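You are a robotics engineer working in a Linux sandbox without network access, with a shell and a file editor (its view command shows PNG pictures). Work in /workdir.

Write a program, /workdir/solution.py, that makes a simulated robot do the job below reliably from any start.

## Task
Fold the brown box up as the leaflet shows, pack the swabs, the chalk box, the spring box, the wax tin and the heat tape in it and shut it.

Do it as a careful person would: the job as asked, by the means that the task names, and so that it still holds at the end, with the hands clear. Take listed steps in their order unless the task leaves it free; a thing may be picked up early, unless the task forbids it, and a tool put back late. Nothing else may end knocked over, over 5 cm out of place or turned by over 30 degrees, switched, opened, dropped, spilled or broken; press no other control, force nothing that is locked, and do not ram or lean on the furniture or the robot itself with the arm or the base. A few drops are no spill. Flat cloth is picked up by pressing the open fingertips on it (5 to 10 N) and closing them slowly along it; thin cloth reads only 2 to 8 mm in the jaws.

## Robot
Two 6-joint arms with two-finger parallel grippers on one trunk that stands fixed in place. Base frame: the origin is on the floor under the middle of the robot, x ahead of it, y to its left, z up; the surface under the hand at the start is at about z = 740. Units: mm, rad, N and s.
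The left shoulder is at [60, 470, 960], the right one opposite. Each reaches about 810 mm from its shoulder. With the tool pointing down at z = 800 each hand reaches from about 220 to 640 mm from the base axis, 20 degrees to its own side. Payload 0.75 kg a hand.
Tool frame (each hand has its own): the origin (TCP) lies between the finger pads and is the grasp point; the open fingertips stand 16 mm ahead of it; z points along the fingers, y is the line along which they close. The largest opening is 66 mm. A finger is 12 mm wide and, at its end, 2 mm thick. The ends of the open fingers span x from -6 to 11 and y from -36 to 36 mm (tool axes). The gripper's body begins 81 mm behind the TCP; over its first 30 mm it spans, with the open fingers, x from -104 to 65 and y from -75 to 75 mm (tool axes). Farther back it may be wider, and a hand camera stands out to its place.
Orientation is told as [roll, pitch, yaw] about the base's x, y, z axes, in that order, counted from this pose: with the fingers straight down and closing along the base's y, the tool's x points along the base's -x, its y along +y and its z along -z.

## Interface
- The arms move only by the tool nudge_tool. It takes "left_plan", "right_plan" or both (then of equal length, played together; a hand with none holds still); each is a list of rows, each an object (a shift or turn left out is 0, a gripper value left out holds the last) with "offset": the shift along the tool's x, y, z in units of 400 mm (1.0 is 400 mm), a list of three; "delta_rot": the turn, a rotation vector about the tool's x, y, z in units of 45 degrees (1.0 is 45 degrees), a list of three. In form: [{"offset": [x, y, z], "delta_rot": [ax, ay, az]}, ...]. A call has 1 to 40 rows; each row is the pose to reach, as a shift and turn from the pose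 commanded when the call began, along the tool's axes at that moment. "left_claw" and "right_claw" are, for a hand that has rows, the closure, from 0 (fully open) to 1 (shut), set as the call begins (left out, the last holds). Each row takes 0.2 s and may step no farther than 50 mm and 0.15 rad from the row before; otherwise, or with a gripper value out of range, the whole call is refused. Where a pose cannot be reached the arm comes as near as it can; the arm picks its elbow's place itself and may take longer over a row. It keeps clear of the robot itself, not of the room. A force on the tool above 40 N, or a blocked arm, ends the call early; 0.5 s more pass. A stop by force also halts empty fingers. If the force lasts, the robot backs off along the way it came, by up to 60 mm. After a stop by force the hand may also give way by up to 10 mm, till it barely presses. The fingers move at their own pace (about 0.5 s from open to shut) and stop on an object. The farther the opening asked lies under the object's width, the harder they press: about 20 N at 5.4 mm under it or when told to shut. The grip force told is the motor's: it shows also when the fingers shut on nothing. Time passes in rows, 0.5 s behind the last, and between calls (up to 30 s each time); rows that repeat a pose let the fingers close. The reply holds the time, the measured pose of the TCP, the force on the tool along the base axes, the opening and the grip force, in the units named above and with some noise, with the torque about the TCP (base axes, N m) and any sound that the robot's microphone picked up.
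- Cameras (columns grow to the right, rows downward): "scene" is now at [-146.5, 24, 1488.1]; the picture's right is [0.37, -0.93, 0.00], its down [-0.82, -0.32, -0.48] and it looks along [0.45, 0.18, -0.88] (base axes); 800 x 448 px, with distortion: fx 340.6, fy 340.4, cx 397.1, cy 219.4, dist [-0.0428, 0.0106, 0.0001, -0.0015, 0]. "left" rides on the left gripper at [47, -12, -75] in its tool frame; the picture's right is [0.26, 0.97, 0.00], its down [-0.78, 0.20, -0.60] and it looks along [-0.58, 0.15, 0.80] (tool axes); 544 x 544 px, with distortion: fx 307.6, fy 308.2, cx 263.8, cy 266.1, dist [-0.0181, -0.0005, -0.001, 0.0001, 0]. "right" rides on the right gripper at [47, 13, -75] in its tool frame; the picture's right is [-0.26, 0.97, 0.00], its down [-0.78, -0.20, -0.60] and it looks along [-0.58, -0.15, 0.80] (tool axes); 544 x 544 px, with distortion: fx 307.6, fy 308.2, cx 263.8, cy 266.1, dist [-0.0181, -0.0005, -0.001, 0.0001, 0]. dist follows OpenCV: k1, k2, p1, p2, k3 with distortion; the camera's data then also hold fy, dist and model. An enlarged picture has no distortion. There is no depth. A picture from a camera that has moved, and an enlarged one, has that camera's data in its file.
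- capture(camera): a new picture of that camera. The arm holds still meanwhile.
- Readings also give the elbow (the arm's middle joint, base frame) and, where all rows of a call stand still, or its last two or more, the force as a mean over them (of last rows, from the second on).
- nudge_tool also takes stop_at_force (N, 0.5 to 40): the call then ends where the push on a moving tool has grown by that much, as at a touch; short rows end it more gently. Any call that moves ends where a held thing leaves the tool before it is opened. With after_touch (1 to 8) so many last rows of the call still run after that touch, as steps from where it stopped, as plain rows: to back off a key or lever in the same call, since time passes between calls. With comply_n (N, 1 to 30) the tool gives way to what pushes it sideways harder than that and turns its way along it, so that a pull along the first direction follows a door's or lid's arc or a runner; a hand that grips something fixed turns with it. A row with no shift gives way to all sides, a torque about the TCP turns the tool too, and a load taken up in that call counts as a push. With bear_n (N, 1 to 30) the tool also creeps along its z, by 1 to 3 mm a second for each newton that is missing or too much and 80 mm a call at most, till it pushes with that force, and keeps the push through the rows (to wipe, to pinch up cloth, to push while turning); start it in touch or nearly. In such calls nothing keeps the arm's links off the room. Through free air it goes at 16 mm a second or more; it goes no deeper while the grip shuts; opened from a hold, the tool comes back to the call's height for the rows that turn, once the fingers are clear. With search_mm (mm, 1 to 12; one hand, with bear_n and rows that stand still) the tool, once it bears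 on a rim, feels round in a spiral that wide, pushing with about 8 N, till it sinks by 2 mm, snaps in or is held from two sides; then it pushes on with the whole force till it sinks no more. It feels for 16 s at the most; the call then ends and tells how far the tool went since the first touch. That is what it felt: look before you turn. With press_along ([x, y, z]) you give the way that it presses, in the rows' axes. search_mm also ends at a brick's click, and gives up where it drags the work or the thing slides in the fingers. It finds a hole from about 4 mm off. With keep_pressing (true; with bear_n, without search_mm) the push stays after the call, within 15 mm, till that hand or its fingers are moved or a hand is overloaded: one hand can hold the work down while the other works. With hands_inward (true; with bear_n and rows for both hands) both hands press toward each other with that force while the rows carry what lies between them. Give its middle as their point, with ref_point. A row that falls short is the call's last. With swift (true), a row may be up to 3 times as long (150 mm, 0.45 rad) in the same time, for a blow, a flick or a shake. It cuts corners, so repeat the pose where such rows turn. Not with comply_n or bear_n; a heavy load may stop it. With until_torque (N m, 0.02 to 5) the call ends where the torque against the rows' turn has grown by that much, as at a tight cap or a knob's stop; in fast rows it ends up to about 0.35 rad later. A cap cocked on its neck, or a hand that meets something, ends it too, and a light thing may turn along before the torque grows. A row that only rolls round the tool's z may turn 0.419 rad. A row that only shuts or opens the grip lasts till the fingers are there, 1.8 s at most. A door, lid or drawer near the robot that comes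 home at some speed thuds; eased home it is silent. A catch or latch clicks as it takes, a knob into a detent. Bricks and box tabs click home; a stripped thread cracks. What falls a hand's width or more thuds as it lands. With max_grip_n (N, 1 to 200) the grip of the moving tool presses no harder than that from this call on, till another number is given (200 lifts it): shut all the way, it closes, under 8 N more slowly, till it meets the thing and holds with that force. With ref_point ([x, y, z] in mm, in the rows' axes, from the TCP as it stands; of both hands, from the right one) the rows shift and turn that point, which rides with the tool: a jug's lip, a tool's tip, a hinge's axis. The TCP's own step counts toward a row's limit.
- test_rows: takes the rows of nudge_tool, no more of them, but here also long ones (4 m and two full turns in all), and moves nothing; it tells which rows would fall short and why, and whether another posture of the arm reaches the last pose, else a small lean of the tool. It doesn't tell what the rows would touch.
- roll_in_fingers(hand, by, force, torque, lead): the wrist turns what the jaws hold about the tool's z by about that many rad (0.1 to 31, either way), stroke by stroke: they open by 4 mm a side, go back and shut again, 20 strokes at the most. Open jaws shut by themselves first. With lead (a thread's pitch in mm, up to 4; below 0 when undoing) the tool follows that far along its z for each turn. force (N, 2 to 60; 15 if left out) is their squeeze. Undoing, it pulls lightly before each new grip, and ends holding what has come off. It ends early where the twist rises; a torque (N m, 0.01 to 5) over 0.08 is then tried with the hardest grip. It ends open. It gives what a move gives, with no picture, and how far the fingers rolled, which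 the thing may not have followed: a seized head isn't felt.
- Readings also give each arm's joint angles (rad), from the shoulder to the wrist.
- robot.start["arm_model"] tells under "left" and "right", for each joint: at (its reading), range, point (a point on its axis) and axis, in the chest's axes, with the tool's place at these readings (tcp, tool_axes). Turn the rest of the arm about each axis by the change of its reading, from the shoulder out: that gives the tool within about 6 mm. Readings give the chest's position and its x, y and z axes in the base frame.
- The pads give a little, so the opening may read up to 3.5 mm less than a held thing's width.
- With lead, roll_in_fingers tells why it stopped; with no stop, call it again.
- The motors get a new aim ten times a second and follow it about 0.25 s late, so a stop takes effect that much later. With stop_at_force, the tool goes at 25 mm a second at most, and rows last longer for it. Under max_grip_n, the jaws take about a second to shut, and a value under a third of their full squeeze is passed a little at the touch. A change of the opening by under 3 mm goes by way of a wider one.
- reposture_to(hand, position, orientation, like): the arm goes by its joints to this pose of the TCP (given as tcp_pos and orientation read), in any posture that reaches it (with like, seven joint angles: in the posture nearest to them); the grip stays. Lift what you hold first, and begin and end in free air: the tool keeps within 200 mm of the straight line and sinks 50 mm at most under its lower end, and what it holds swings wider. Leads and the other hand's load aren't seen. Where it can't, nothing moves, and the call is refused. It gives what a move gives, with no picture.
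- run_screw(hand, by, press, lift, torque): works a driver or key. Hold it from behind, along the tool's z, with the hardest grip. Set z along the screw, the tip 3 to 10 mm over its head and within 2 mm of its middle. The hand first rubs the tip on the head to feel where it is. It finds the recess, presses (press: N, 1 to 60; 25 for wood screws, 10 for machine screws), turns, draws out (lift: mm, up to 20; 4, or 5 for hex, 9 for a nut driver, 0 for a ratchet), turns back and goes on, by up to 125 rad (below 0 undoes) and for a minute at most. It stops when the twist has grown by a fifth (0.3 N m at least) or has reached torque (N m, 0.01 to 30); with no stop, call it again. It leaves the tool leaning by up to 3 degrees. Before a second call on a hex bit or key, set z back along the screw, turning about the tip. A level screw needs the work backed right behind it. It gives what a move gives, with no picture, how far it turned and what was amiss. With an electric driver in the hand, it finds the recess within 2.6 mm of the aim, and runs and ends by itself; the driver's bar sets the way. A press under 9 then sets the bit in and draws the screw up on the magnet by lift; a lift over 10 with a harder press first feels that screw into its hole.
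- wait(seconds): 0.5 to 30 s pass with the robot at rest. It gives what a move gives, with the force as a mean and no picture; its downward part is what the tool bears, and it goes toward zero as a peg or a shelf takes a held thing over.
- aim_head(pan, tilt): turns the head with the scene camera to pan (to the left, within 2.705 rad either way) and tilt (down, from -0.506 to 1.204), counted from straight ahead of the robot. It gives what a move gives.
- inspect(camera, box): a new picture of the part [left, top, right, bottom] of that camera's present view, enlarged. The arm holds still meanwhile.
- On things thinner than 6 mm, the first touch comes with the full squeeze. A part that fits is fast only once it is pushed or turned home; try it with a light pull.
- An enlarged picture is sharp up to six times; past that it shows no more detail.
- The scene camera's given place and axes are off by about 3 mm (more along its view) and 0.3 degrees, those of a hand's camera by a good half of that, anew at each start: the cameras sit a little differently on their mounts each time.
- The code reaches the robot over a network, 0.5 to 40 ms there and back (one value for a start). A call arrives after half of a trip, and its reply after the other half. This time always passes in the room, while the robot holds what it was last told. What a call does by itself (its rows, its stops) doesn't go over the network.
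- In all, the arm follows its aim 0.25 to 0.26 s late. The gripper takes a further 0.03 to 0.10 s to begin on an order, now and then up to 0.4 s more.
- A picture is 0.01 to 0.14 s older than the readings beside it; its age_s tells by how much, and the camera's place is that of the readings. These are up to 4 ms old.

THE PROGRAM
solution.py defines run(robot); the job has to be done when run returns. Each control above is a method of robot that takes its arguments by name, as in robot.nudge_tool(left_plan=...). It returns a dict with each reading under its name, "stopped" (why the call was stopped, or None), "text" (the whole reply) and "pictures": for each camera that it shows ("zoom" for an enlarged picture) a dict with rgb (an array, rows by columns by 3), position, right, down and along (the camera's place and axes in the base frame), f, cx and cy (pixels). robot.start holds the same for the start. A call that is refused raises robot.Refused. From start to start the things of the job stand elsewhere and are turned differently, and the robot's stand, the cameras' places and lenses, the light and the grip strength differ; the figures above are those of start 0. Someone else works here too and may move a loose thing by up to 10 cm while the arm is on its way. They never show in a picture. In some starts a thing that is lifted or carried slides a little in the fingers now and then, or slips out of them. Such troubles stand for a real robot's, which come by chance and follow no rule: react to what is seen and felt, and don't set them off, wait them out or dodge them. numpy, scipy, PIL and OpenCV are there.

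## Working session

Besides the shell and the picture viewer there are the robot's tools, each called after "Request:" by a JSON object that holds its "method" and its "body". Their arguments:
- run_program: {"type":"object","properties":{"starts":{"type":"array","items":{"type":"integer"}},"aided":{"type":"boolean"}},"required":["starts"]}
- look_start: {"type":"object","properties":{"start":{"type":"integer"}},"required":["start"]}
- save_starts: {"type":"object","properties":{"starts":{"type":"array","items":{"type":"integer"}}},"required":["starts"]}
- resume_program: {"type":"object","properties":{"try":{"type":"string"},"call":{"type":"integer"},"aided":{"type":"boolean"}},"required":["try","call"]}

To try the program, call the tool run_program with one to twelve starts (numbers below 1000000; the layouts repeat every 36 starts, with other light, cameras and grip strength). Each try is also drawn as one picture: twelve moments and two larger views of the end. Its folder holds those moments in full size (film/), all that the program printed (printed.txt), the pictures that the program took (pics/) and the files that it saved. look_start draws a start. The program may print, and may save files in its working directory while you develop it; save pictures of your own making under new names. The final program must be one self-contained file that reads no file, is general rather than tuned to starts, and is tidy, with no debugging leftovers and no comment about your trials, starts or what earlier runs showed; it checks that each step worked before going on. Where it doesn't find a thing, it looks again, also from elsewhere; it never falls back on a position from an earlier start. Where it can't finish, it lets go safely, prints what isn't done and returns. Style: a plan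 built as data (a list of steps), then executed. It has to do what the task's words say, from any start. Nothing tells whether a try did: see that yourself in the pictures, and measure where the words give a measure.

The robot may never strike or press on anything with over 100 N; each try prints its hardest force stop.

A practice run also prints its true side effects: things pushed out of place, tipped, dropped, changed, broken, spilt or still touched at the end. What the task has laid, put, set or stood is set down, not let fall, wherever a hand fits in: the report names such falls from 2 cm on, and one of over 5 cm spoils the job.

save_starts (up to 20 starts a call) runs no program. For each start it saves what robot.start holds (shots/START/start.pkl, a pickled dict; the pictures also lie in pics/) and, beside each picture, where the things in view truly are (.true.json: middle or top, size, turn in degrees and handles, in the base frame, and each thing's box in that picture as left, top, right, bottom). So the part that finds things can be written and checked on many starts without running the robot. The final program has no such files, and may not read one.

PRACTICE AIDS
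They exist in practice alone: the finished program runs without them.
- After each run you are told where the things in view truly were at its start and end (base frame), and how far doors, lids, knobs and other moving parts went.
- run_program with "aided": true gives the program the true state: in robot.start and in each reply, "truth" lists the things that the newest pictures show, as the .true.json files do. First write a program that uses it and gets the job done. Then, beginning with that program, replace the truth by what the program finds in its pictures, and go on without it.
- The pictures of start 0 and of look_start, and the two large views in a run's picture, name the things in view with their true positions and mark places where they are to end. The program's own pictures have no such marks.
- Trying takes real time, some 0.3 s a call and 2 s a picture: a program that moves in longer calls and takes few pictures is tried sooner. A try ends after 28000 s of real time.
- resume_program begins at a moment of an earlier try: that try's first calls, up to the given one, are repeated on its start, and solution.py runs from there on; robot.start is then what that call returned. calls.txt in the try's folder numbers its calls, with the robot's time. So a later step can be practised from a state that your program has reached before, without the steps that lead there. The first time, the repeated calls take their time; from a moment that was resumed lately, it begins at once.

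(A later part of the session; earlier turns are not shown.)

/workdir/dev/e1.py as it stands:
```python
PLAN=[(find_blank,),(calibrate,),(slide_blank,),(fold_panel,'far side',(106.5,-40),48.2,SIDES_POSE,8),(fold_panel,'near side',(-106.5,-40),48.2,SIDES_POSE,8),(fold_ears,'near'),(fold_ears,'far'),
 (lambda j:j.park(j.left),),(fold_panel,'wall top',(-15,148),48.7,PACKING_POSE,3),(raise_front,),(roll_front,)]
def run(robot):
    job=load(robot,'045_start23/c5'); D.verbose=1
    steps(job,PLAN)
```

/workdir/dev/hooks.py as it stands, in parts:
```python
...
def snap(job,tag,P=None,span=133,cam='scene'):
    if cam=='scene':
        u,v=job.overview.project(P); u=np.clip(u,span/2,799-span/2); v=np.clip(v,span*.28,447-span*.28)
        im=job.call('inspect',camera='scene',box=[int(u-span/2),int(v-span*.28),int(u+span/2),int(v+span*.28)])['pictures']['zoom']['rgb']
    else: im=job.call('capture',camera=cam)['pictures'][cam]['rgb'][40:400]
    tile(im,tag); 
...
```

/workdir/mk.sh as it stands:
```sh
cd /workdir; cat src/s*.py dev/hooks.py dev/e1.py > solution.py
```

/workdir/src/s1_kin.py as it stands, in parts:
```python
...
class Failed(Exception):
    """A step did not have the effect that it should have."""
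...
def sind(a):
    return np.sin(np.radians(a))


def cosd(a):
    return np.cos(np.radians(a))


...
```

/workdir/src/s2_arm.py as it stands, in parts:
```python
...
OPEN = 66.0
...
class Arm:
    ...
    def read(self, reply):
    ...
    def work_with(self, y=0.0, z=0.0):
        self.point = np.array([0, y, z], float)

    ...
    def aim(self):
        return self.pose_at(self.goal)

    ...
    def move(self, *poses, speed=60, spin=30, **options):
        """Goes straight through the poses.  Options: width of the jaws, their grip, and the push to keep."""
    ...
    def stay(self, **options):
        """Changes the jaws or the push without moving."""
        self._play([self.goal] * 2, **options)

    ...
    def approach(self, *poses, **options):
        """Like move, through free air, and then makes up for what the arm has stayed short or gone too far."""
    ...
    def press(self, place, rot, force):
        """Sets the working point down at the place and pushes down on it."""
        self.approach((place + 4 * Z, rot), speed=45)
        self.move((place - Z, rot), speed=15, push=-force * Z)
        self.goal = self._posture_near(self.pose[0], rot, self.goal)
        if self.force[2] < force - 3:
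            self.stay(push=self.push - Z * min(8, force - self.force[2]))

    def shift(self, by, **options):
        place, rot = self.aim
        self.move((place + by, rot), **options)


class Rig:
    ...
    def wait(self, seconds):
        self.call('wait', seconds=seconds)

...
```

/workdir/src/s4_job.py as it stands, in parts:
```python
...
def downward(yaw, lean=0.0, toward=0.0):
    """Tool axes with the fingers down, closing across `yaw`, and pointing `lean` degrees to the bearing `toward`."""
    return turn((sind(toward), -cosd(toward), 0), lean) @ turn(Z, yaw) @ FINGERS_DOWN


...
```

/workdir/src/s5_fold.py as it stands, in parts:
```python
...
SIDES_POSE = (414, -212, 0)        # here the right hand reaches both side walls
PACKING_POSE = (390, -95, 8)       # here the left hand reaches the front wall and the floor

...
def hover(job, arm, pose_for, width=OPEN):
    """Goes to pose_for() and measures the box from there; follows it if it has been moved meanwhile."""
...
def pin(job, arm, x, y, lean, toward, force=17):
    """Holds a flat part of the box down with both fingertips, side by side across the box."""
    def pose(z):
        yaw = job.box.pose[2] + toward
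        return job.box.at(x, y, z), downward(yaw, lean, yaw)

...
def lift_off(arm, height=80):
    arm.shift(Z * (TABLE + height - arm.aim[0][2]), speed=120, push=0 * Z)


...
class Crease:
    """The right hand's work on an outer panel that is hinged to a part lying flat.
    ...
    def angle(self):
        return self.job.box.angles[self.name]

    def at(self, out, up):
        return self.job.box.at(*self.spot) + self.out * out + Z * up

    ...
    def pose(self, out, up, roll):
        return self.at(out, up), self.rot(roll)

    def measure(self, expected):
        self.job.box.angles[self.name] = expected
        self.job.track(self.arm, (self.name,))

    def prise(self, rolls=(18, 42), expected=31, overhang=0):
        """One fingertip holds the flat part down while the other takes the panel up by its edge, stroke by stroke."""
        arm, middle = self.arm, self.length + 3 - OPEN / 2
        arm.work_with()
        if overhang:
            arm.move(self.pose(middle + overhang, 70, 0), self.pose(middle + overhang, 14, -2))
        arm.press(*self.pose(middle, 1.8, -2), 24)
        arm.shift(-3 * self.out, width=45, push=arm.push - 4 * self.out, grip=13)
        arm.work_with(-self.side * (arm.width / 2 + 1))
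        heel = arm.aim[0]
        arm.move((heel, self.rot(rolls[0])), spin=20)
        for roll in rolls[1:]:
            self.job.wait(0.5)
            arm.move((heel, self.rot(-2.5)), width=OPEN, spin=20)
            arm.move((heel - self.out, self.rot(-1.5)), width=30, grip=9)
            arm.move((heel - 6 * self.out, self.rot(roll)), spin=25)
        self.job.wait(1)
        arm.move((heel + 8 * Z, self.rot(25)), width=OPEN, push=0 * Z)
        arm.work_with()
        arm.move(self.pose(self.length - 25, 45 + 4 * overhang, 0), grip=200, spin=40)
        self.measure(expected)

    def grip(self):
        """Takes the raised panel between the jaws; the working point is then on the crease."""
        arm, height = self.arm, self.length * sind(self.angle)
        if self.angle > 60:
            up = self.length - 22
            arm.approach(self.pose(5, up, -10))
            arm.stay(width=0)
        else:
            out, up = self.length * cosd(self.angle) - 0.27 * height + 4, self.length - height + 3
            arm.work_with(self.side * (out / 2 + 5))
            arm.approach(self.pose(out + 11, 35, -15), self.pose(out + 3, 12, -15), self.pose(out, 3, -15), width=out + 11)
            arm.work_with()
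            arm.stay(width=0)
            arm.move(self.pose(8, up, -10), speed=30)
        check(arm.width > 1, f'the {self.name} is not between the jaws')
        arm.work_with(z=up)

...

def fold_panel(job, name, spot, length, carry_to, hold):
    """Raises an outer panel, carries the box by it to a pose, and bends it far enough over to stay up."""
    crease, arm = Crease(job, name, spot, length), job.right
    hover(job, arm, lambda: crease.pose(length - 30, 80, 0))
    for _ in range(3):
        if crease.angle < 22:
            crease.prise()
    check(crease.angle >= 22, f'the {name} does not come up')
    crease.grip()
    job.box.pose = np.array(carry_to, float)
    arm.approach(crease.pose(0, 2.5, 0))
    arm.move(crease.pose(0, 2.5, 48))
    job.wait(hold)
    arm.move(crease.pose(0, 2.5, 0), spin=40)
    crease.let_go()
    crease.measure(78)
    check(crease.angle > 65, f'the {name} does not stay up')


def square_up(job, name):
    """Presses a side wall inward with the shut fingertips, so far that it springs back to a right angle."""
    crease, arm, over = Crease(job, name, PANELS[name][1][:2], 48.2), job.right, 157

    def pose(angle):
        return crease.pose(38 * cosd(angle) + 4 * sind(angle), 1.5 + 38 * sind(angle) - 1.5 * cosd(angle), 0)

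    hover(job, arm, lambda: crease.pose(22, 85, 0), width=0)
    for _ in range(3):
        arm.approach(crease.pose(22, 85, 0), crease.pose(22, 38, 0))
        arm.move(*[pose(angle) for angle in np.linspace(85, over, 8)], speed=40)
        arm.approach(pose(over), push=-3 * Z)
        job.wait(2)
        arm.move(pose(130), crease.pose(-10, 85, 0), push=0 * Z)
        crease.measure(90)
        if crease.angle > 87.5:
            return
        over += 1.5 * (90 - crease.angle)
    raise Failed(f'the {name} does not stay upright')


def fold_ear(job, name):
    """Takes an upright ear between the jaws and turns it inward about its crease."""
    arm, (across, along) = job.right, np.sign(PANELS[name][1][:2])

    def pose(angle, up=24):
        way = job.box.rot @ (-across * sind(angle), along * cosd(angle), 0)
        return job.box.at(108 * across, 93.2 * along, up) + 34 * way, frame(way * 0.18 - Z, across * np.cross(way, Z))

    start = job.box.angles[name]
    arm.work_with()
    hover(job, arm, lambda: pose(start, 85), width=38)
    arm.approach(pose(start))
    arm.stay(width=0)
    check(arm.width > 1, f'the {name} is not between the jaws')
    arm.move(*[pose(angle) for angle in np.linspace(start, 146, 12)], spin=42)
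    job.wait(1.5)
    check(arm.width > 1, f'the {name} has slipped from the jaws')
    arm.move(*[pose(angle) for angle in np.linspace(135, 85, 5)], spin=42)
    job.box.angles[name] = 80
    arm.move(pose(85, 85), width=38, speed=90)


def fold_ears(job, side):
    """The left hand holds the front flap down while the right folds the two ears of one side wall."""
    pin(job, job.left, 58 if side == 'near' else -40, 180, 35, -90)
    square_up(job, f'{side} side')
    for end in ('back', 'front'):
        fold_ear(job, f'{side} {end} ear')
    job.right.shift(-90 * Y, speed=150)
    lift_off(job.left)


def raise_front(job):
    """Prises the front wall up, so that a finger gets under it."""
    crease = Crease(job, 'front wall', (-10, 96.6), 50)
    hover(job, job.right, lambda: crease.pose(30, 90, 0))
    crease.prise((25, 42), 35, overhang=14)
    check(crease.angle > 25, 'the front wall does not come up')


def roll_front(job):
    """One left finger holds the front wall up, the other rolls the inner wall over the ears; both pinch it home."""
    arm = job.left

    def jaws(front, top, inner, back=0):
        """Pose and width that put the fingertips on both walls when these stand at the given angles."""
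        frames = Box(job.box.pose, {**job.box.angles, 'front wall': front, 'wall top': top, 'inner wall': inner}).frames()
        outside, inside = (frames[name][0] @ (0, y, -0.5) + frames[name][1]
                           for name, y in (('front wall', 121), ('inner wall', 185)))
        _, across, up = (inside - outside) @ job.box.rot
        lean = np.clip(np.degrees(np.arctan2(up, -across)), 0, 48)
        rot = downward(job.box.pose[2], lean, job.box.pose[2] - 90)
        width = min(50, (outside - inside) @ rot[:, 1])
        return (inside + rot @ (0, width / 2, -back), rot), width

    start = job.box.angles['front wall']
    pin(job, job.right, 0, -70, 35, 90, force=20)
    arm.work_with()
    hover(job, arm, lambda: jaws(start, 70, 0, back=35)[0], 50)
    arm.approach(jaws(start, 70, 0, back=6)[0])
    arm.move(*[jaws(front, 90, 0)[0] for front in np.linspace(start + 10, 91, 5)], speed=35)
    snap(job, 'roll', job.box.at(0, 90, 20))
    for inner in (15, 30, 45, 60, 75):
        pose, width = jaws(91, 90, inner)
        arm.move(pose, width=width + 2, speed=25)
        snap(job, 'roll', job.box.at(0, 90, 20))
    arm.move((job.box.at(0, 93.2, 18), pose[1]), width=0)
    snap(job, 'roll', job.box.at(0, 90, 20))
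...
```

View /workdir/runs/049_start23/snaps0.jpg

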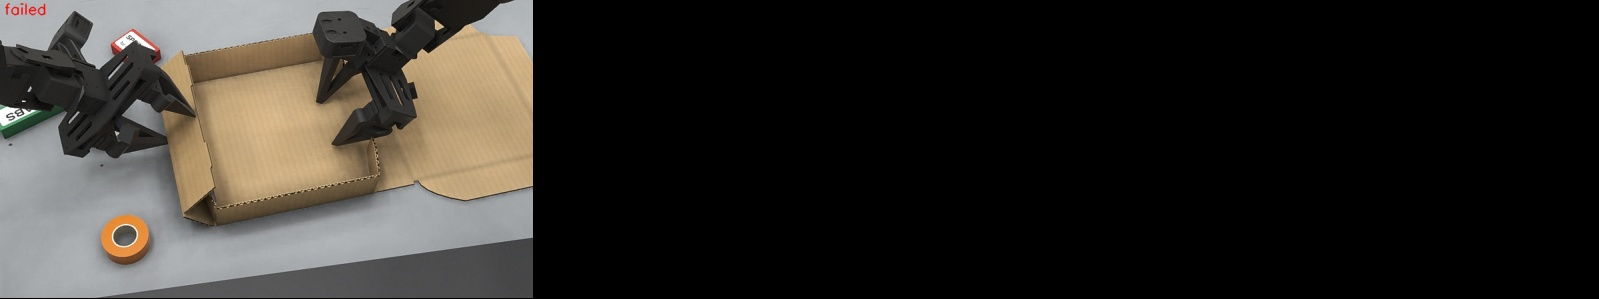

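```bash
cd /workdir && awk '$1>=214 && $1<=256' runs/049_start23/printed.txt | cut -c1-150; echo; grep -E "prise" runs/045_start23/printed.txt | cut -c1-150
```

```text
214 358 hover+3 r e [-0.1  2.9  1. ] z81.0 w 65.9 F [-5 -7  2] B425,-213,742,3 t0 
216 358 track [ 419.9 -213.3    2.7] ns=90(2) nfe=80(2) nbe=80(2) fs=89(0) ffe=80(2) fbe=78(1) [394  15] [130   2] | B425,-213,742,3 t0 
217 361 prise+6 r e [1.7 2.2 2.9] z8.7 w 65.9 F [-8 -8  3] B425,-213,742,3 t0 
218 362 prise+6 r e [1.9 2.2 0.9] z6.7 w 65.9 F [2 3 3] B425,-213,742,3 t0 
219 363 prise+6 r e [ 0.  -0.1 -0.8] z5.0 w 65.9 F [-1 -2  2] B425,-213,742,3 t0 
220 364 prise+6 r e [-0.7 -1.5  0.8] z1.6 w 65.9 F [ 0  0 25] B425,-213,742,3 t0 
221 366 prise+7 r e [-0.1  2.7  0.3] z1.8 w 64.0 F [10 17 21] B425,-212,742,3 t0 
222 368 prise+10 r e [-0.4  2.1  0.1] z2.8 w 62.4 F [ 5  9 21] B425,-212,741,3 t0 WT=14 IW=13
224 371 prise+13 r e [-0.6  1.   0.1] z2.8 w 65.1 F [-6 -3 21] B424,-214,741,2 t0 WT=1 IW=-0
225 372 prise+14 r e [-0.5  1.3  0. ] z2.7 w 64.0 F [ 6 13 22] B424,-215,741,3 t0 
226 376 prise+15 r e [-0.8  3.8 -0.5] z2.2 w 58.1 F [ 3 10 17] B424,-216,741,3 t0 WT=41 IW=15
228 379 prise+17 r e [4.2 1.4 7.7] z18.4 w 65.9 F [-9 -8  3] B424,-220,742,3 t0 WT=16 IW=-2
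229 381 prise+19 r e [2.2 2.8 3.1] z48.1 w 65.9 F [-10 -13   2] B424,-220,742,3 t0 
231 381 track [ 418.9 -220.9    2.6] wt=15(1) ns=90(2) nfe=80(2) nbe=80(2) fs=89(0) ffe=80(2) fbe=78(2) [256  23] [107   5] | B424,-220,742,3 t0 
232 384 prise+6 r e [0.2 0.4 0.1] z5.9 w 65.9 F [-2 -1  4] B424,-220,742,3 t0 
233 385 prise+6 r e [ 0.4 -1.2  0.7] z1.5 w 65.9 F [-1 -1 24] B424,-220,742,3 t0 
234 386 prise+7 r e [-0.1  1.7  0.2] z1.7 w 60.8 F [ 6 13 21] B424,-219,742,3 t0 
235 388 prise+10 r e [-0.2  1.9  0.2] z2.8 w 56.6 F [ 6 12 19] B424,-219,741,3 t0 WT=33 IW=8
237 392 prise+13 r e [-1.4  3.5  0.1] z2.6 w 65.1 F [-7 -3 22] B423,-229,742,3 t0 WT=18 IW=0
238 393 prise+14 r e [-1.1 -2.5  0.1] z2.7 w 50.7 F [ 3  8 26] B423,-229,742,3 t0 
239 396 prise+15 r e [-1.2  2.8 -3. ] z-0.4 w 47.2 F [ 2  9 16] B423,-230,741,3 t0 WT=53 IW=13
241 400 prise+17 r e [4.1 1.7 7. ] z17.6 w 65.9 F [-8 -7  3] B423,-235,742,2 t0 WT=24 IW=-0
242 402 prise+19 r e [2.2 2.8 2.8] z47.8 w 65.9 F [ -9 -12   1] B423,-235,742,2 t0 
244 402 track [ 417.6 -236.4    2.4] wt=23(0) ns=90(2) nfe=80(2) nbe=80(2) fs=89(0) ffe=80(2) fbe=78(2) [248  15] [117   5] | B423,-235,742,2 t0 
245 404 grip+10 r e [0.9 1.  0.2] z3.2 w 55.0 F [-2 -2  4] B423,-235,742,2 t0 
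246 405 grip+12 r e [ 1.5 -0.3  6. ] z16.0 w 14.8 F [-9 -9 15] B423,-243,742,2 t0 WT=26 IW=12
247 407 grip+13 r e [6.  1.2 5.3] z37.8 w 2.0 F [13 15 -3] B426,-231,741,2 t0 FW=4 WT=59 IW=14
248 411 fold_panel+10 r e [4.6 0.9 4.1] z6.6 w 2.0 F [-12 -21   3] B396,-94,741,7 t0 WT=70
249 412 fold_panel+10 r e [ 2.1 -0.6  0.1] z2.6 w 2.0 F [13 18  8] B395,-95,742,8 t0 FW=-0 WT=74
250 412 fold_panel+10 r e [-0.2 -1.3  1.2] z3.7 w 2.0 F [ 0 -4 -4] B394,-95,742,8 t0 
251 416 fold_panel+11 r e [-1.8  0.9  2.4] z4.9 w 2.0 F [ 0 -1  9] B392,-92,742,8 t0 WT=125 IW=13 fF=82
253 423 fold_panel+13 r e [-2.4  1.   0.8] z3.3 w 2.0 F [-10 -18   5] B389,-91,742,8 t0 WT=85 IW=5 fF=77
254 425 let_go+2 r e [-4.6  0.  -4.3] z85.7 w 65.9 F [-14 -21  -1] B389,-92,742,8 t0 WT=75
256 425 track [384.5 -93.4   7.7] wt=77(0) ns=90(2) nfe=80(2) nbe=80(2) fs=88(1) ffe=80(2) fbe=78(2) [256  64] [126   8] | B389,-92,742,8 t0 

59 89 prise+4 r e [3.4 1.3 3. ] z8.8 w 65.9 F [-9 -4  4] B407,-215,741,9 t0 
60 90 prise+4 r e [-0.1 -0.8 -2.2] z3.6 w 65.9 F [0 0 2] B407,-215,741,9 t0 
61 91 prise+4 r e [-0.2 -1.7 -2.2] z3.6 w 65.9 F [17  9 -6] B407,-215,741,9 t0 
62 92 prise+4 r e [-1.1 -2.5  0.1] z0.9 w 65.9 F [-3 -2 24] B407,-215,741,9 t0 
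63 93 prise+5 r e [ 0.6 -0.1  0.4] z1.2 w 64.0 F [21  9 24] B406,-215,741,9 t0 
64 96 prise+8 r e [-0.  -0.3  0. ] z2.0 w 62.0 F [14  6 25] B405,-215,741,9 t0 fS=27
66 99 prise+10 r e [-2.3 -1.   0.2] z2.2 w 65.1 F [-8 -5 24] B402,-217,741,9 t0 fS=9
67 101 prise+11 r e [-1.6 -0.8  0.2] z2.2 w 63.2 F [13  4 25] B403,-217,741,9 t0 fS=10
68 105 prise+12 r e [ 0.  -0.  -1.9] z0.2 w 53.8 F [11  3 15] B402,-217,741,9 t0 fS=67
70 109 prise+14 r e [-0.2  1.8  3.3] z13.3 w 65.9 F [-10  -6   3] B396,-219,741,10 t0 fS=33
71 111 prise+16 r e [-0.7  1.  -1.9] z43.1 w 65.9 F [-14  -7   1] B396,-219,741,10 t0 fS=33
89 144 prise+4 r e [-0.5 -0.3 -0.5] z5.3 w 65.9 F [2 2 4] B421,-217,742,0 t0 fS=80
90 146 prise+4 r e [-2.2 -2.3  0.3] z1.1 w 65.5 F [-4 -4 25] B421,-217,741,0 t0 fS=80
91 147 prise+5 r e [-0.5 -0.   0.3] z1.3 w 60.1 F [-5  0 24] B421,-216,741,0 t0 fS=80
92 150 prise+8 r e [-0.3 -0.1  0.2] z2.4 w 58.5 F [-10  -3  20] B421,-216,741,0 t0 nS=26 fS=80
94 153 prise+10 r e [-1.9 -0.  -0.1] z2.1 w 65.1 F [-3  4 24] B422,-216,741,0 t0 nS=8 fS=80
95 154 prise+11 r e [-0.5 -0.1  0.1] z2.3 w 59.3 F [-6 -1 20] B422,-216,741,0 t0 nS=9 fS=80
96 157 prise+12 r e [-3.5  0.2 -1.4] z0.8 w 51.5 F [-13  -5  23] B422,-216,741,0 t0 nS=64 fS=80
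98 161 prise+14 r e [ 1.3  0.4 -2.8] z7.3 w 65.5 F [10  6 -6] B427,-216,741,-1 t0 nS=32 fS=80
99 162 prise+16 r e [-0.1 -0.4  1.1] z46.1 w 65.5 F [ 7  6 -5] B427,-216,741,-1 t0 nS=32 fS=80
```

```bash
cd /workdir && python3 - <<'E'
import re
p='src/s5_fold.py'; s=open(p).read()
a=s.index('def square_up'); b=s.index('def fold_ear(job')
open('dev/old_square.py','w').write(s[a:b])
s=s[:a]+s[b:]
s=s.replace("    square_up(job, f'{side} side')\n","")
a=s.index('    def prise('); b=s.index('    def grip(')
s=s[:a]+'''    def stroke(self, roll, span, overhang):
        """One fingertip holds the flat part down while the other takes the panel up by its edge."""
        arm, middle, flat = self.arm, self.length + 3 - span / 2, self.angle < 6
        arm.work_with()
        if overhang:
            arm.move(self.pose(middle + overhang, 75, 0), self.pose(middle + overhang, 14, -2), width=span)
        else:
            arm.move(self.pose(middle + 3, 30, -2), width=span)
        arm.press(*self.pose(middle, 1.8, -2), 24)
        arm.shift(-3 * self.out, width=28, push=arm.push - 4 * self.out, grip=13 if flat else 9)
        arm.work_with(-self.side * (arm.width / 2 + 1))
        heel = arm.aim[0] - self.out * (0 if flat else 4)
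        arm.move((heel, self.rot(roll)), spin=22)
        self.job.wait(1)
        arm.move((heel + 8 * Z, self.rot(0.6 * roll)), width=OPEN, push=0 * Z)
        arm.work_with()
        arm.move(self.pose(self.length - 25, 45 + 4 * overhang, 0), grip=200, spin=40)
        self.measure(12 if flat else 31)

    def prise(self, span=OPEN, overhang=0):
        """Raises the panel stroke by stroke.  A small span of the jaws spares a crease that lies close behind."""
        hover(self.job, self.arm, lambda: self.pose(self.length - 25, 80 + overhang, 0))
        for _ in range(6):
            if self.angle > 24:
                return
            if self.angle < 6:
                self.stroke(22 + OPEN - span, span, overhang)
            else:
                self.stroke(43, OPEN, overhang)
        raise Failed(f'the {self.name} does not come up')

'''+s[b:]
a=s.index('def fold_panel'); b=s.index('    crease.grip()')
s=s[:a]+'''def fold_panel(job, name, spot, length, carry_to, hold, span=OPEN):
    """Raises an outer panel, carries the box by it to a pose, and bends it far enough over to stay up."""
    crease, arm = Crease(job, name, spot, length), job.right
    crease.prise(span)
'''+s[b:]
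s=s.replace('''    arm.move(crease.pose(0, 2.5, 48))
    job.wait(hold)
    arm.move(crease.pose(0, 2.5, 0), spin=40)''','''    arm.move(crease.pose(0, 2.5, 48), push=-6 * Z)
    job.wait(hold)
    arm.move(crease.pose(0, 2.5, 0), spin=40, push=0 * Z)''')
a=s.index('def raise_front')
s=s[:a]+'''def raise_front(job):
    """Prises the front wall up, so that a finger gets under it."""
    Crease(job, 'front wall', (-10, 96.6), 56).prise(overhang=14)


def roll_front(job):
    """One left finger sets the front wall up, the other rolls the inner wall over the ears; both pinch it home."""
    arm = job.left

    def jaws(front, lean, width, off=0):
        """The pose that has the outer fingertip on the front wall at this angle."""
        rot = downward(job.box.pose[2], lean, job.box.pose[2] - 90)
        tip = job.box.at(0, 96.6 + 29 * cosd(front) + 1.5 * sind(front), 1.5 + 29 * sind(front) - 1.5 * cosd(front))
        return tip + job.box.rot[:, 1] * off - rot[:, 1] * width / 2, rot

    start = job.box.angles['front wall']
    pin(job, job.right, 0, -70, 35, 90, force=20)
    arm.work_with()
    hover(job, arm, lambda: (job.box.at(0, 150, 110), jaws(0, 48, 0)[1]))
    arm.approach(jaws(start, 48, OPEN, off=45), jaws(start, 48, OPEN, off=8))
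    snap(job, 'roll', job.box.at(0, 90, 20))
    arm.move(*[jaws(front, 48, OPEN) for front in np.linspace(start + 5, 93, 6)], speed=30)
    snap(job, 'roll', job.box.at(0, 90, 20))
    for lean in (45, 35, 25, 15):
        width = 10 * cosd(lean) + 46 * sind(lean)
        arm.move(jaws(93, lean, width), width=width, speed=25, push=-4 * Z)
        snap(job, 'roll', job.box.at(0, 90, 20))
    arm.move(jaws(90, 0, 10), width=0)
    snap(job, 'roll', job.box.at(0, 90, 20))
    arm.stay(width=30, push=0 * Z)
    lift_off(arm, 100)
    snap(job, 'roll', job.box.at(0, 90, 20))
    snap(job, 'roll', cam='right')
    lift_off(job.right)
'''
open(p,'w').write(s)
p='dev/e1.py'; s=open(p).read()
s=s.replace("(fold_panel,'wall top',(-15,148),48.7,PACKING_POSE,3)","(fold_panel,'inner wall',(-15,151.4),45.3,PACKING_POSE,3,50)")
s=s.replace("'045_start23/c5'","'046_start23/c8'")
open(p,'w').write(s)
E
grep CHECK runs/046_start23/printed.txt; sh mk.sh; python3 dev/dry.py 23 v | grep -E "FAILED|dry"
```

```text
CHECKPOINT c6 142 243 B416,-214,742,0 t0 nS=81 fS=80 nF=79 nB=79
CHECKPOINT c7 169 298 B418,-210,742,1 t0 nS=80 fS=80 nF=79 fF=77 fB=78
CHECKPOINT c8 171 304 B418,-210,742,1 t0 nS=80 fS=80 nF=79 fF=77 nB=79 fB=78
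CHECKPOINT c9 216 376 B390,-90,741,8 t0 nS=80 fS=80 WT=74 IW=4 nF=79 fF=77 nB=79 fB=77
FAILED 8 fold_panel the right hand cannot reach [354.  53. 742.]
dry ok 50 s 6 views
```

```bash
cd /workdir && sed -i 's/PACKING_POSE = (390, -95, 8) /PACKING_POSE = (390, -102, 8)/' src/s5_fold.py && sh mk.sh; python3 dev/dry.py 23 v | grep -E "FAILED|dry"
```

```text
dry ok 158 s 18 views
```

Request:
{"method": "resume_program", "body": {"try": "046_start23", "call": 171, "aided": true}}

```text
start 23: the program ran to its end; ended at 436 s after 96 calls; force stops 0; side effects: kit box front is still touched; kit box roll is still touched; kit box inner is still touched; picture: runs/050_start23/film.png
truly, at the start (base frame, mm): brown box middle [437.0, -215.0, 741.0], turned -172.0 degrees; swabs middle [480.0, 182.0, 750.0], turned 115.0 degrees; brown box inside top [438.0, -217.0, 743.0], turned -172.0 degrees; chalk box middle [384.0, 276.0, 749.0], turned -116.0 degrees; spring box middle [562.0, 44.0, 750.0], turned -142.0 degrees; wax tin middle [440.0, 73.0, 750.0], turned 112.0 degrees; heat tape middle [288.0, 33.0, 749.0], turned 78.0 degrees; brown box right front ear middle [290.0, -113.0, 741.0], turned to -0.0 degrees (shut 90.0, open 0.0); brown box front wall middle [420.0, -96.0, 741.0], turned to -0.0 degrees (shut 90.0, open 0.0); brown box wall top middle [416.0, -69.0, 741.0], turned to -0.0 degrees (shut 90.0, open 0.0); brown box right side middle [308.0, -234.0, 741.0], turned to 0.0 degrees (shut 90.0, open 0.0); brown box inner wall middle [412.0, -42.0, 741.0], turned to 0.0 degrees (shut 90.0, open 0.0); brown box left front ear middle [549.0, -75.0, 741.0], turned to -0.0 degrees (shut 90.0, open 0.0); brown box right back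 ear middle [326.0, -353.0, 741.0], turned to 0.0 degrees (shut 90.0, open 0.0); brown box back wall middle [455.0, -335.0, 741.0], turned to -0.0 degrees (shut 90.0, open 0.0); brown box left side middle [567.0, -196.0, 741.0], turned to 0.0 degrees (shut 90.0, open 0.0)
truly, at the end (base frame, mm): brown box middle [391.0, -108.0, 781.0], turned -172.0 degrees; swabs middle [480.0, 182.0, 750.0], turned 115.0 degrees; brown box inside top [391.0, -110.0, 782.0], turned -172.0 degrees; chalk box middle [384.0, 276.0, 749.0], turned -116.0 degrees; spring box middle [562.0, 44.0, 750.0], turned -142.0 degrees; wax tin middle [438.0, 88.0, 750.0], turned 107.0 degrees; heat tape middle [282.0, 67.0, 749.0], turned 76.0 degrees; brown box inner wall middle [379.0, -28.0, 860.0], turned to 110.2 degrees (shut 90.0, open 0.0); brown box wall top middle [376.0, -5.0, 861.0], turned to 2.7 degrees (shut 90.0, open 0.0); brown box front wall middle [377.0, -11.0, 834.0], turned to 59.1 degrees (shut 90.0, open 0.0); brown box left front ear middle [458.0, -14.0, 836.0], turned to 85.1 degrees (shut 90.0, open 0.0); brown box back wall middle [408.0, -223.0, 749.0], turned to 11.1 degrees (shut 90.0, open 0.0); brown box right front ear middle [300.0, -37.0, 835.0], turned to 85.1 degrees (shut 90.0, open 0.0); brown box left back ear middle [487.0, -198.0, 776.0], turned to 76.7 degrees (shut 90.0, open 0.0); brown box right back ear middle [324.0, -220.0, 776.0], turned to 79.0 degrees (shut 90.0, open 0.0); brown box left side middle [500.0, -99.0, 804.0], turned to 84.8 degrees (shut 90.0, open 0.0)
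truly, parts that move: brown box right front ear turns from 90 (shut) to 0 (open) degrees: -0 at the start, -1.2 to 143.3 on the way, 85.1 at the end; brown box front wall turns from 90 (shut) to 0 (open) degrees: -0 at the start, -2.5 to 78.6 on the way, 59.1 at the end; brown box wall top turns from 90 (shut) to 0 (open) degrees: -0 at the start, -2.4 to 9.7 on the way, 2.7 at the end; brown box right side turns from 90 (shut) to 0 (open) degrees: 0 at the start, 0 to 89.8 on the way, 85.5 at the end; brown box inner wall turns from 90 (shut) to 0 (open) degrees: 0 at the start, 0 to 130.9 on the way, 110.2 at the end; brown box left front ear turns from 90 (shut) to 0 (open) degrees: -0 at the start, -1.2 to 138.2 on the way, 85.1 at the end; brown box right back ear turns from 90 (shut) to 0 (open) degrees: 0 at the start, -1.2 to 142.3 on the way, 79 at the end; brown box back wall turns from 90 (shut) to 0 (open) degrees: -0 at the start, -0.9 to 17.5 on the way, 11.1 at the end
233 396 stroke+12 r e [-0.8  2.6 -0.8] z2.3 w 54.6 F [ 3 12 19] B395,-108,741,8 t0 nS=78 fS=77 FW=64 IW=76 nF=82 fF=82
235 399 stroke+14 r e [2.2 1.  7.5] z18.6 w 65.5 F [ -8 -10   3] B395,-115,741,8 t0 FW=32 nF=80 fF=77
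236 402 stroke+16 r e [-0.3  1.1  0.2] z101.2 w 65.5 F [-10 -17  -2] B395,-115,741,8 t0 
238 402 track [ 390.3 -116.7    8.1] fw=32(0) iw=76(1) ns=81(2) nfe=80(2) nbe=80(2) fs=78(1) ffe=77(1) fbe=77(1) [260  47] [115   7] | B395,-115,741,8 t0 
CHECKPOINT c10 238 402 B395,-115,741,8 t0 nS=78 fS=77 FW=32 IW=74 nF=80 fF=77 nB=79 fB=77
239 407 hover+3 r e [0.3 1.7 1.3] z81.3 w 65.5 F [10  6 -5] B395,-115,741,8 t0 
241 407 track [ 389.6 -114.4    8. ] fw=33(1) iw=75(1) ns=81(2) nfe=80(2) nbe=80(2) fs=78(1) ffe=77(2) fbe=77(2) [397  10] [41 28] | B395,-115,741,8 t0 
242 410 pin+8 r e [-1.3  1.3 -0.1] z9.7 w 65.5 F [-6 -3  6] B395,-115,741,8 t0 
243 411 pin+8 r e [ 2.1  1.  -0.1] z9.8 w 65.5 F [ 5  3 -8] B395,-115,741,8 t0 
244 412 pin+8 r e [0.2 1.3 1. ] z10.9 w 65.5 F [ 5  2 -8] B395,-115,741,8 t0 
245 413 pin+8 r e [-1.2  0.1  1.2] z6.0 w 65.5 F [-2 -2 21] B395,-115,741,8 t0 
246 417 hover+3 l e [-0.5  0.9  0.8] z110.8 w 65.9 F [2 0 4] B395,-115,741,8 t0 
248 417 track [ 388.4 -117.8    8. ] fw=33(0) iw=75(1) ns=81(2) nfe=80(2) nbe=80(2) fs=78(1) ffe=77(1) fbe=78(2) [343   8] [97  4] | B395,-115,741,8 t0 
249 420 roll_front+14 l e [-0.6  1.2 -0.2] z40.0 w 65.9 F [-5  8  5] B395,-115,741,8 t0 
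251 423 roll_front+16 l e [ 3.8  6.4 -4.2] z50.8 w 65.9 F [-8 14  6] B395,-116,741,8 t0 FW=78 nF=86 fF=86
253 424 roll_front+20 l e [ 9.6  4.3 -0.1] z44.4 w 50.3 F [ 4 -2  4] B400,-120,741,7 t0 FW=67 WT=-2 IW=100 nF=83 fF=83
255 426 roll_front+20 l e [10.2  2.5  4.8] z45.3 w 48.4 F [-4  9 10] B400,-120,741,7 t0 FW=71 nF=89 fF=89
257 428 roll_front+20 l e [10.4  2.5  5.8] z42.4 w 44.1 F [-1  6 14] B400,-120,741,7 t0 fS=84 IW=112
259 430 roll_front+20 l e [ 9.9 -2.6  6.8] z40.1 w 43.7 F [-3  7  6] B400,-119,741,7 t0 nS=85 FW=73 nF=93 fF=93
261 432 roll_front+22 l e [ 4.3 -6.3  5.4] z35.9 w 43.3 F [-6 11  4] B395,-115,741,8 t0 FW=78 WT=0 IW=110 nF=99 fF=99
263 433 roll_front+24 l e [ 4.  -6.5  5.3] z35.8 w 43.3 F [-2  3  1] B395,-115,741,8 t0 
264 434 lift_off+1 l e [-2.2 -5.7 -8. ] z92.0 w 43.3 F [  5 -12 -17] B391,-111,770,10 t17 FW=60 BW=17 WT=3 nF=85 fF=85 nB=93
267 436 lift_off+1 r e [-1.8 -1.2 -6.9] z73.1 w 65.5 F [ 0  0 -8] B391,-108,781,8 t18 BW=11 nB=79
CHECKPOINT c11 267 436 B391,-108,781,8 t18 fS=85 FW=59 BW=11 WT=3 IW=110 nF=85 fF=85 nB=79 fB=77
```

View /workdir/runs/050_start23/snaps0.jpg

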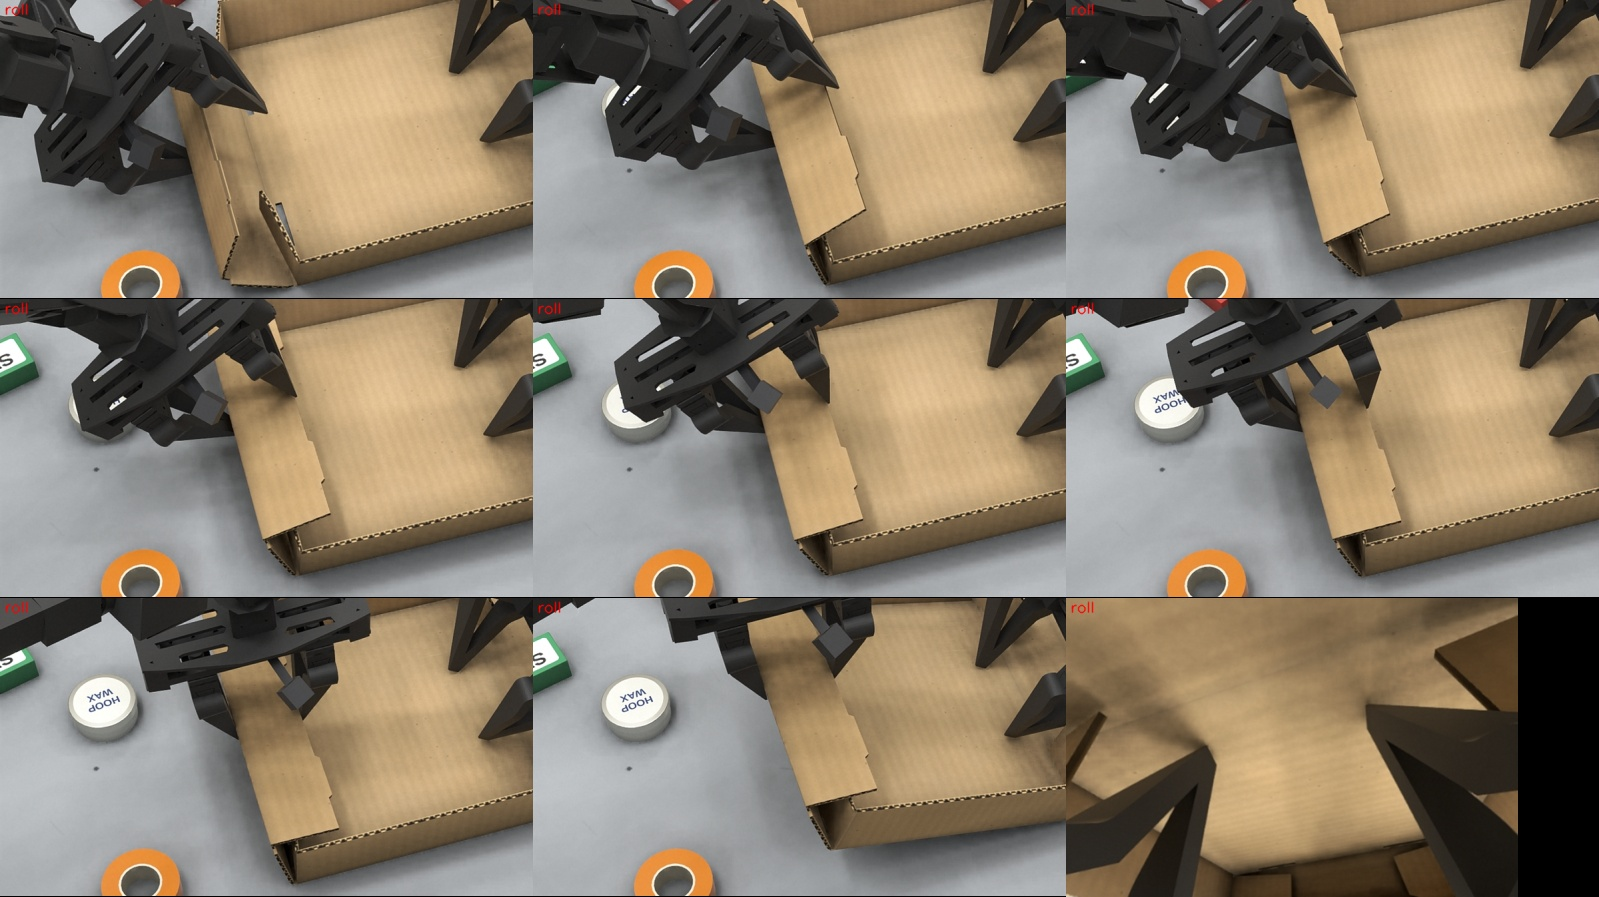

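```bash
cd /workdir && awk '$1>=172 && $1<=233' runs/050_start23/printed.txt | grep -vE "stroke\+(8|7|5|16) " | cut -c1-135
```

```text
172 306 hover+3 r e [1.  1.  0.3] z80.3 w 65.9 F [-11 -13   0] B418,-210,742,1 t0 nS=80 fS=80 nF=79 fF=77 nB=79
174 306 track [ 412.5 -211.     1.5] ns=81(2) nfe=80(2) nbe=80(2) fs=81(0) ffe=80(2) fbe=78(1) [375  17] [129   2] | B418,-210,742,1 t0
180 314 stroke+9 r e [-0.   2.4  0.2] z2.1 w 49.1 F [11 20 21] B418,-211,742,2 t0 
181 318 stroke+12 r e [-0.2  1.9  0.4] z3.2 w 47.6 F [ 7  9 24] B418,-211,742,2 t0 WT=9 IW=34
183 321 stroke+14 r e [-0.1 -1.1  3.7] z14.5 w 65.9 F [-9 -8  3] B415,-220,742,1 t0 WT=0 IW=14
186 323 track [ 410.8 -221.2    1.2] iw=13(1) ns=81(2) nfe=80(2) nbe=80(2) fs=82(1) ffe=80(2) fbe=78(2) [226  23] [109   3] | B415,-220
192 331 stroke+9 r e [0.1 1.1 0.1] z1.8 w 62.0 F [11 18 23] B415,-220,741,1 t0 
193 334 stroke+12 r e [-0.7 -0.9 -2.6] z0.2 w 49.9 F [ 5 10 18] B415,-223,741,1 t0 WT=7 IW=70
195 338 stroke+14 r e [-1.  -2.6  2.2] z12.9 w 65.9 F [-7 -7  2] B412,-230,742,1 t0 WT=1 IW=36
198 340 track [ 406.7 -231.2    1.3] iw=35(1) ns=81(2) nfe=80(2) nbe=80(2) fs=82(1) ffe=80(2) fbe=78(1) [248   9] [101   6] | B412,-230
199 342 grip+10 r e [-1.1 -1.3 -1.6] z1.4 w 44.9 F [2 2 6] B412,-230,742,1 t0 
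200 343 grip+10 r e [-1.1 -1.4 -1.7] z1.3 w 44.5 F [ -9 -14   6] B412,-230,742,1 t0 
201 344 grip+10 r e [-1.1 -1.2 -1.7] z1.3 w 44.5 F [0 0 4] B412,-230,742,1 t0 
202 346 grip+12 r e [ 3.1 -2.3  5.5] z14.1 w 2.0 F [-11 -14  12] B416,-224,741,1 t0 WT=3 IW=68
203 347 grip+13 r e [ 1.  -0.6 -0.6] z21.4 w 2.0 F [12 16 -5] B415,-224,742,2 t0 FW=6 WT=7 IW=66
204 350 fold_panel+6 r e [ 2.8 -4.3 -3. ] z-0.5 w 2.0 F [-12 -22   2] B397,-106,741,7 t0 WT=10 IW=73
205 351 fold_panel+6 r e [ 0.2  0.5 -1.5] z1.0 w 2.0 F [-12 -22   3] B395,-101,742,7 t0 
206 352 fold_panel+6 r e [-1.2  0.9  2.3] z4.8 w 2.0 F [13 23 -5] B395,-100,743,8 t1 
207 356 fold_panel+7 r e [-3.4  1.6 -4.4] z-1.9 w 2.0 F [-1  0 10] B396,-106,741,9 t0 FW=-0 WT=7 IW=130
209 362 fold_panel+9 r e [-1.2  2.  -2.4] z0.1 w 2.0 F [-13 -22   1] B395,-99,743,8 t1 FW=3 WT=3 IW=84
210 365 let_go+2 r e [-1.5  1.6 -1.5] z88.5 w 65.5 F [-12 -20   0] B395,-100,741,8 t0 IW=77
212 365 track [ 390.5 -101.5    8.1] iw=80(0) ns=81(2) nfe=80(2) nbe=80(2) fs=81(1) ffe=80(2) fbe=77(2) [235  58] [125   7] | B395,-100
213 367 hover+3 r e [0.5 0.7 2.5] z96.5 w 65.5 F [15 25 -2] B395,-100,741,8 t0 
215 367 track [ 390.7 -101.     8.1] iw=80(0) ns=81(2) nfe=80(2) nbe=80(2) fs=82(1) ffe=78(1) fbe=77(2) [238  46] [130   8] | B395,-100
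221 376 stroke+9 r e [-0.3  0.5 -0. ] z1.9 w 62.4 F [-4 -1 22] B395,-101,741,8 t0 IW=86
222 378 stroke+12 r e [-0.4  0.8 -0.1] z3.0 w 60.1 F [ 6 12 22] B395,-101,741,8 t0 FW=28 WT=3
224 381 stroke+14 r e [2.  3.1 7.2] z18.3 w 65.9 F [-10 -13   2] B395,-108,741,8 t0 FW=12 WT=2 IW=74
227 384 track [ 390.7 -109.     8.1] fw=10(1) iw=78(1) ns=81(2) nfe=80(2) nbe=80(2) fs=82(1) ffe=77(1) fbe=78(2) [283  96] [125   9] | 
232 392 stroke+9 r e [-0.4  0.5  0.2] z2.2 w 60.8 F [ 6 16 22] B395,-108,741,8 t0 
233 396 stroke+12 r e [-0.8  2.6 -0.8] z2.3 w 54.6 F [ 3 12 19] B395,-108,741,8 t0 nS=78 fS=77 FW=64 IW=76 nF=82 fF=82
```

```bash
cd /workdir && python3 - <<'E'
p='src/s5_fold.py'; s=open(p).read()
a=s.index("    start = job.box.angles['front wall']")
s=s[:a]+'''    start, ahead = job.box.angles['front wall'], job.box.rot[:, 1]
    pin(job, job.right, 0, -70, 35, 90, force=22)
    arm.work_with()
    hover(job, arm, lambda: (job.box.at(0, 150, 110), jaws(0, 55, 0)[1]))
    arm.approach(jaws(start, 55, OPEN, off=45), jaws(start, 55, OPEN, off=8))
    arm.move(*[jaws(front, 55, OPEN) for front in np.linspace(start + 5, 92, 6)], speed=30, push=2 * Z - 7 * ahead)
    snap(job, 'roll', job.box.at(0, 90, 20))
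    job.right.stay(push=job.right.push + 9 * ahead)
    arm.stay(push=-13 * ahead)
    snap(job, 'roll', job.box.at(0, 90, 20))
    for lean in (55, 45, 35, 25, 15):
        width = 10 * cosd(lean) + 48 * sind(lean)
        arm.move(jaws(92, lean, width), width=width, speed=25, push=-3 * Z - 13 * ahead)
        snap(job, 'roll', job.box.at(0, 90, 20))
    arm.move(jaws(90, 0, 10), width=0, push=-8 * Z - 8 * ahead)
    snap(job, 'roll', job.box.at(0, 90, 20))
    job.right.stay(push=job.right.push - 9 * ahead)
    arm.stay(width=OPEN, push=0 * Z)
    lift_off(arm, 100)
    snap(job, 'roll', job.box.at(0, 90, 20))
    lift_off(job.right)
'''
open(p,'w').write(s)
p='dev/e1.py'; s=open(p).read()
s=s.replace("'046_start23/c8'","'050_start23/c10'")
open(p,'w').write(s)
E
sh mk.sh; python3 dev/dry.py 23 v | grep -E "FAILED|dry"
```

```text
dry ok 52 s 4 views
```

Request:
{"method": "resume_program", "body": {"try": "050_start23", "call": 238, "aided": true}}

```text
start 23: the program ran to its end; ended at 442 s after 35 calls; force stops 0; side effects: none; picture: runs/051_start23/film.png
truly, at the start (base frame, mm): brown box middle [437.0, -215.0, 741.0], turned -172.0 degrees; swabs middle [480.0, 182.0, 750.0], turned 115.0 degrees; brown box inside top [438.0, -217.0, 743.0], turned -172.0 degrees; chalk box middle [384.0, 276.0, 749.0], turned -116.0 degrees; spring box middle [562.0, 44.0, 750.0], turned -142.0 degrees; wax tin middle [440.0, 73.0, 750.0], turned 112.0 degrees; heat tape middle [288.0, 33.0, 749.0], turned 78.0 degrees; brown box right front ear middle [290.0, -113.0, 741.0], turned to -0.0 degrees (shut 90.0, open 0.0); brown box front wall middle [420.0, -96.0, 741.0], turned to -0.0 degrees (shut 90.0, open 0.0); brown box wall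 top middle [416.0, -69.0, 741.0], turned to -0.0 degrees (shut 90.0, open 0.0); brown box right side middle [308.0, -234.0, 741.0], turned to 0.0 degrees (shut 90.0, open 0.0); brown box inner wall middle [412.0, -42.0, 741.0], turned to 0.0 degrees (shut 90.0, open 0.0); brown box left front ear middle [549.0, -75.0, 741.0], turned to -0.0 degrees (shut 90.0, open 0.0); brown box right back ear middle [326.0, -353.0, 741.0], turned to 0.0 degrees (shut 90.0, open 0.0); brown box back wall middle [455.0, -335.0, 741.0], turned to -0.0 degrees (shut 90.0, open 0.0); brown box left side middle [567.0, -196.0, 741.0], turned to 0.0 degrees (shut 90.0, open 0.0)
truly, at the end (base frame, mm): brown box middle [394.0, -118.0, 741.0], turned -172.0 degrees; swabs middle [480.0, 182.0, 750.0], turned 115.0 degrees; brown box inside top [395.0, -120.0, 743.0], turned -172.0 degrees; chalk box middle [384.0, 276.0, 749.0], turned -116.0 degrees; spring box middle [562.0, 44.0, 750.0], turned -142.0 degrees; wax tin middle [438.0, 88.0, 750.0], turned 107.0 degrees; heat tape middle [282.0, 67.0, 749.0], turned 76.0 degrees; brown box inner wall middle [380.0, -10.0, 805.0], turned to 74.5 degrees (shut 90.0, open 0.0); brown box wall top middle [378.0, 5.0, 785.0], turned to 1.4 degrees (shut 90.0, open 0.0); brown box back wall middle [410.0, -238.0, 742.0], turned to 0.0 degrees (shut 90.0, open 0.0); brown box front wall middle [380.0, -10.0, 762.0], turned to 58.0 degrees (shut 90.0, open 0.0); brown box right back ear middle [319.0, -227.0, 772.0], turned to 78.7 degrees (shut 90.0, open 0.0); brown box left back ear middle [495.0, -205.0, 772.0], turned to 77.1 degrees (shut 90.0, open 0.0); brown box left front ear middle [467.0, -11.0, 773.0], turned to 83.2 degrees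 (shut 90.0, open 0.0); brown box right front ear middle [296.0, -34.0, 773.0], turned to 84.8 degrees (shut 90.0, open 0.0); brown box right side middle [281.0, -133.0, 765.0], turned to 72.2 degrees (shut 90.0, open 0.0)
truly, parts that move: brown box right front ear turns from 90 (shut) to 0 (open) degrees: -0 at the start, -0 to 152.5 on the way, 84.8 at the end; brown box front wall turns from 90 (shut) to 0 (open) degrees: -0 at the start, -0.4 to 105.6 on the way, 58 at the end; brown box wall top turns from 90 (shut) to 0 (open) degrees: -0 at the start, -0 to 9.7 on the way, 1.4 at the end; brown box right side turns from 90 (shut) to 0 (open) degrees: 0 at the start, 0 to 80.5 on the way, 72.2 at the end; brown box inner wall turns from 90 (shut) to 0 (open) degrees: 0 at the start, 0 to 130.9 on the way, 74.5 at the end; brown box left front ear turns from 90 (shut) to 0 (open) degrees: -0 at the start, -0 to 152.5 on the way, 83.2 at the end; brown box right back ear turns from 90 (shut) to 0 (open) degrees: 0 at the start, 0 to 79.2 on the way, 78.7 at the end; brown box back wall turns from 90 (shut) to 0 (open) degrees: -0 at the start, -0 to 0.8 on the way, 0 at the end
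B=79 fB=77
241 406 track [ 389.3 -114.4    8.1] fw=33(1) iw=75(1) ns=81(2) nfe=80(2) nbe=80(2) fs=78(1) ffe=77(2) fbe=77(1) [388   9] [40 27] | B395,-115,741,8 t0 
242 410 pin+8 r e [-2.2  0.5 -1.1] z8.7 w 65.5 F [-7 -3  5] B395,-115,741,8 t0 
243 410 pin+8 r e [ 1.5  0.8 -1.3] z8.5 w 65.5 F [ 8  3 -8] B395,-115,741,8 t0 
244 411 pin+8 r e [0.9 0.7 0.1] z9.9 w 65.5 F [ 7  4 -8] B395,-115,741,8 t0 
245 413 pin+8 r e [-0.9 -0.1  0.9] z5.7 w 65.5 F [-3 -3 25] B395,-115,741,8 t0 
246 417 hover+3 l e [-0.7  0.9  1.3] z111.3 w 65.9 F [2 0 4] B395,-115,741,8 t0 IW=74
248 417 track [ 388.7 -117.6    8. ] fw=33(0) iw=75(1) ns=81(2) nfe=80(2) nbe=80(2) fs=78(1) ffe=77(1) fbe=77(2) [332   9] [101   7] | B395,-115,741,8 t0 
249 420 roll_front+14 l e [-1.5  1.1 -0.1] z42.5 w 65.9 F [-7  7  5] B395,-115,741,8 t0 FW=30
250 421 roll_front+14 l e [-1.7  0.2 -1.6] z41.1 w 65.9 F [-5  6  6] B395,-115,741,8 t0 
251 422 roll_front+14 l e [-0.   0.  -1.1] z41.6 w 65.9 F [-5  6  6] B395,-115,741,8 t0 
252 425 roll_front+15 l e [-0.7 -0.8  1.7] z59.3 w 65.9 F [-9 17  4] B395,-115,742,8 t0 nS=77 FW=92 IW=72 nF=97 fF=96
254 426 roll_front+17 r e [0.1 0.2 0.3] z6.0 w 65.5 F [  1 -12  24] B395,-115,742,8 t0 nF=99 fF=98
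255 427 roll_front+18 l e [-0.2 -2.4  1.4] z58.9 w 65.9 F [-4 17  4] B395,-115,742,8 t0 FW=95 nF=116 fF=112
257 428 roll_front+22 l e [-0.7 -3.1  0.4] z49.4 w 45.6 F [3 5 4] B395,-115,741,8 t0 nS=73 FW=97 nF=121 fF=116
259 430 roll_front+22 l e [-0.5 -3.5  1.2] z46.2 w 41.3 F [ 0 11 -4] B395,-115,741,8 t0 WT=2 nF=126 fF=119
261 432 roll_front+22 l e [ 0.5 -4.8  7.9] z48.7 w 36.3 F [-12  27  13] B395,-115,741,8 t0 FW=98 WT=7 IW=68 nF=129 fF=122
263 434 roll_front+22 l e [ 2.1 -7.2 14.5] z51.2 w 31.6 F [-15  32  17] B396,-116,741,8 t0 fF=124
265 435 roll_front+22 l e [  2.7 -10.8  19.9] z53.3 w 27.7 F [-12  29  18] B396,-116,741,8 t0 fS=73 IW=72 fF=126
267 437 roll_front+24 l e [  3.9 -13.5  24.8] z55.3 w 0.0 F [-9 20 24] B396,-116,741,8 t0 nS=71 FW=104 WT=10 IW=70 nF=152 fF=152
269 438 roll_front+26 r e [ 1.  -1.   0.1] z5.8 w 65.5 F [ 4 -2 23] B396,-116,741,8 t0 nS=68 WT=7
270 439 roll_front+27 l e [ 3.7 -9.2 24. ] z54.5 w 64.7 F [-12  18  20] B396,-117,741,7 t0 nS=73 FW=101 nF=141 fF=140
271 440 lift_off+1 l e [ 0.9 -2.3  2.5] z102.5 w 65.9 F [ 2 -2 -6] B396,-117,741,7 t0 FW=58 WT=1 IW=75 nF=85 fF=83
273 442 lift_off+1 r e [-3.2 -2.3 -7.4] z72.6 w 65.5 F [-1  0 -8] B394,-118,741,8 t0 
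CHECKPOINT c11 273 442 B394,-118,741,8 t0 nS=72 FW=58 IW=74 nF=85 fF=83 nB=79 fB=77
```

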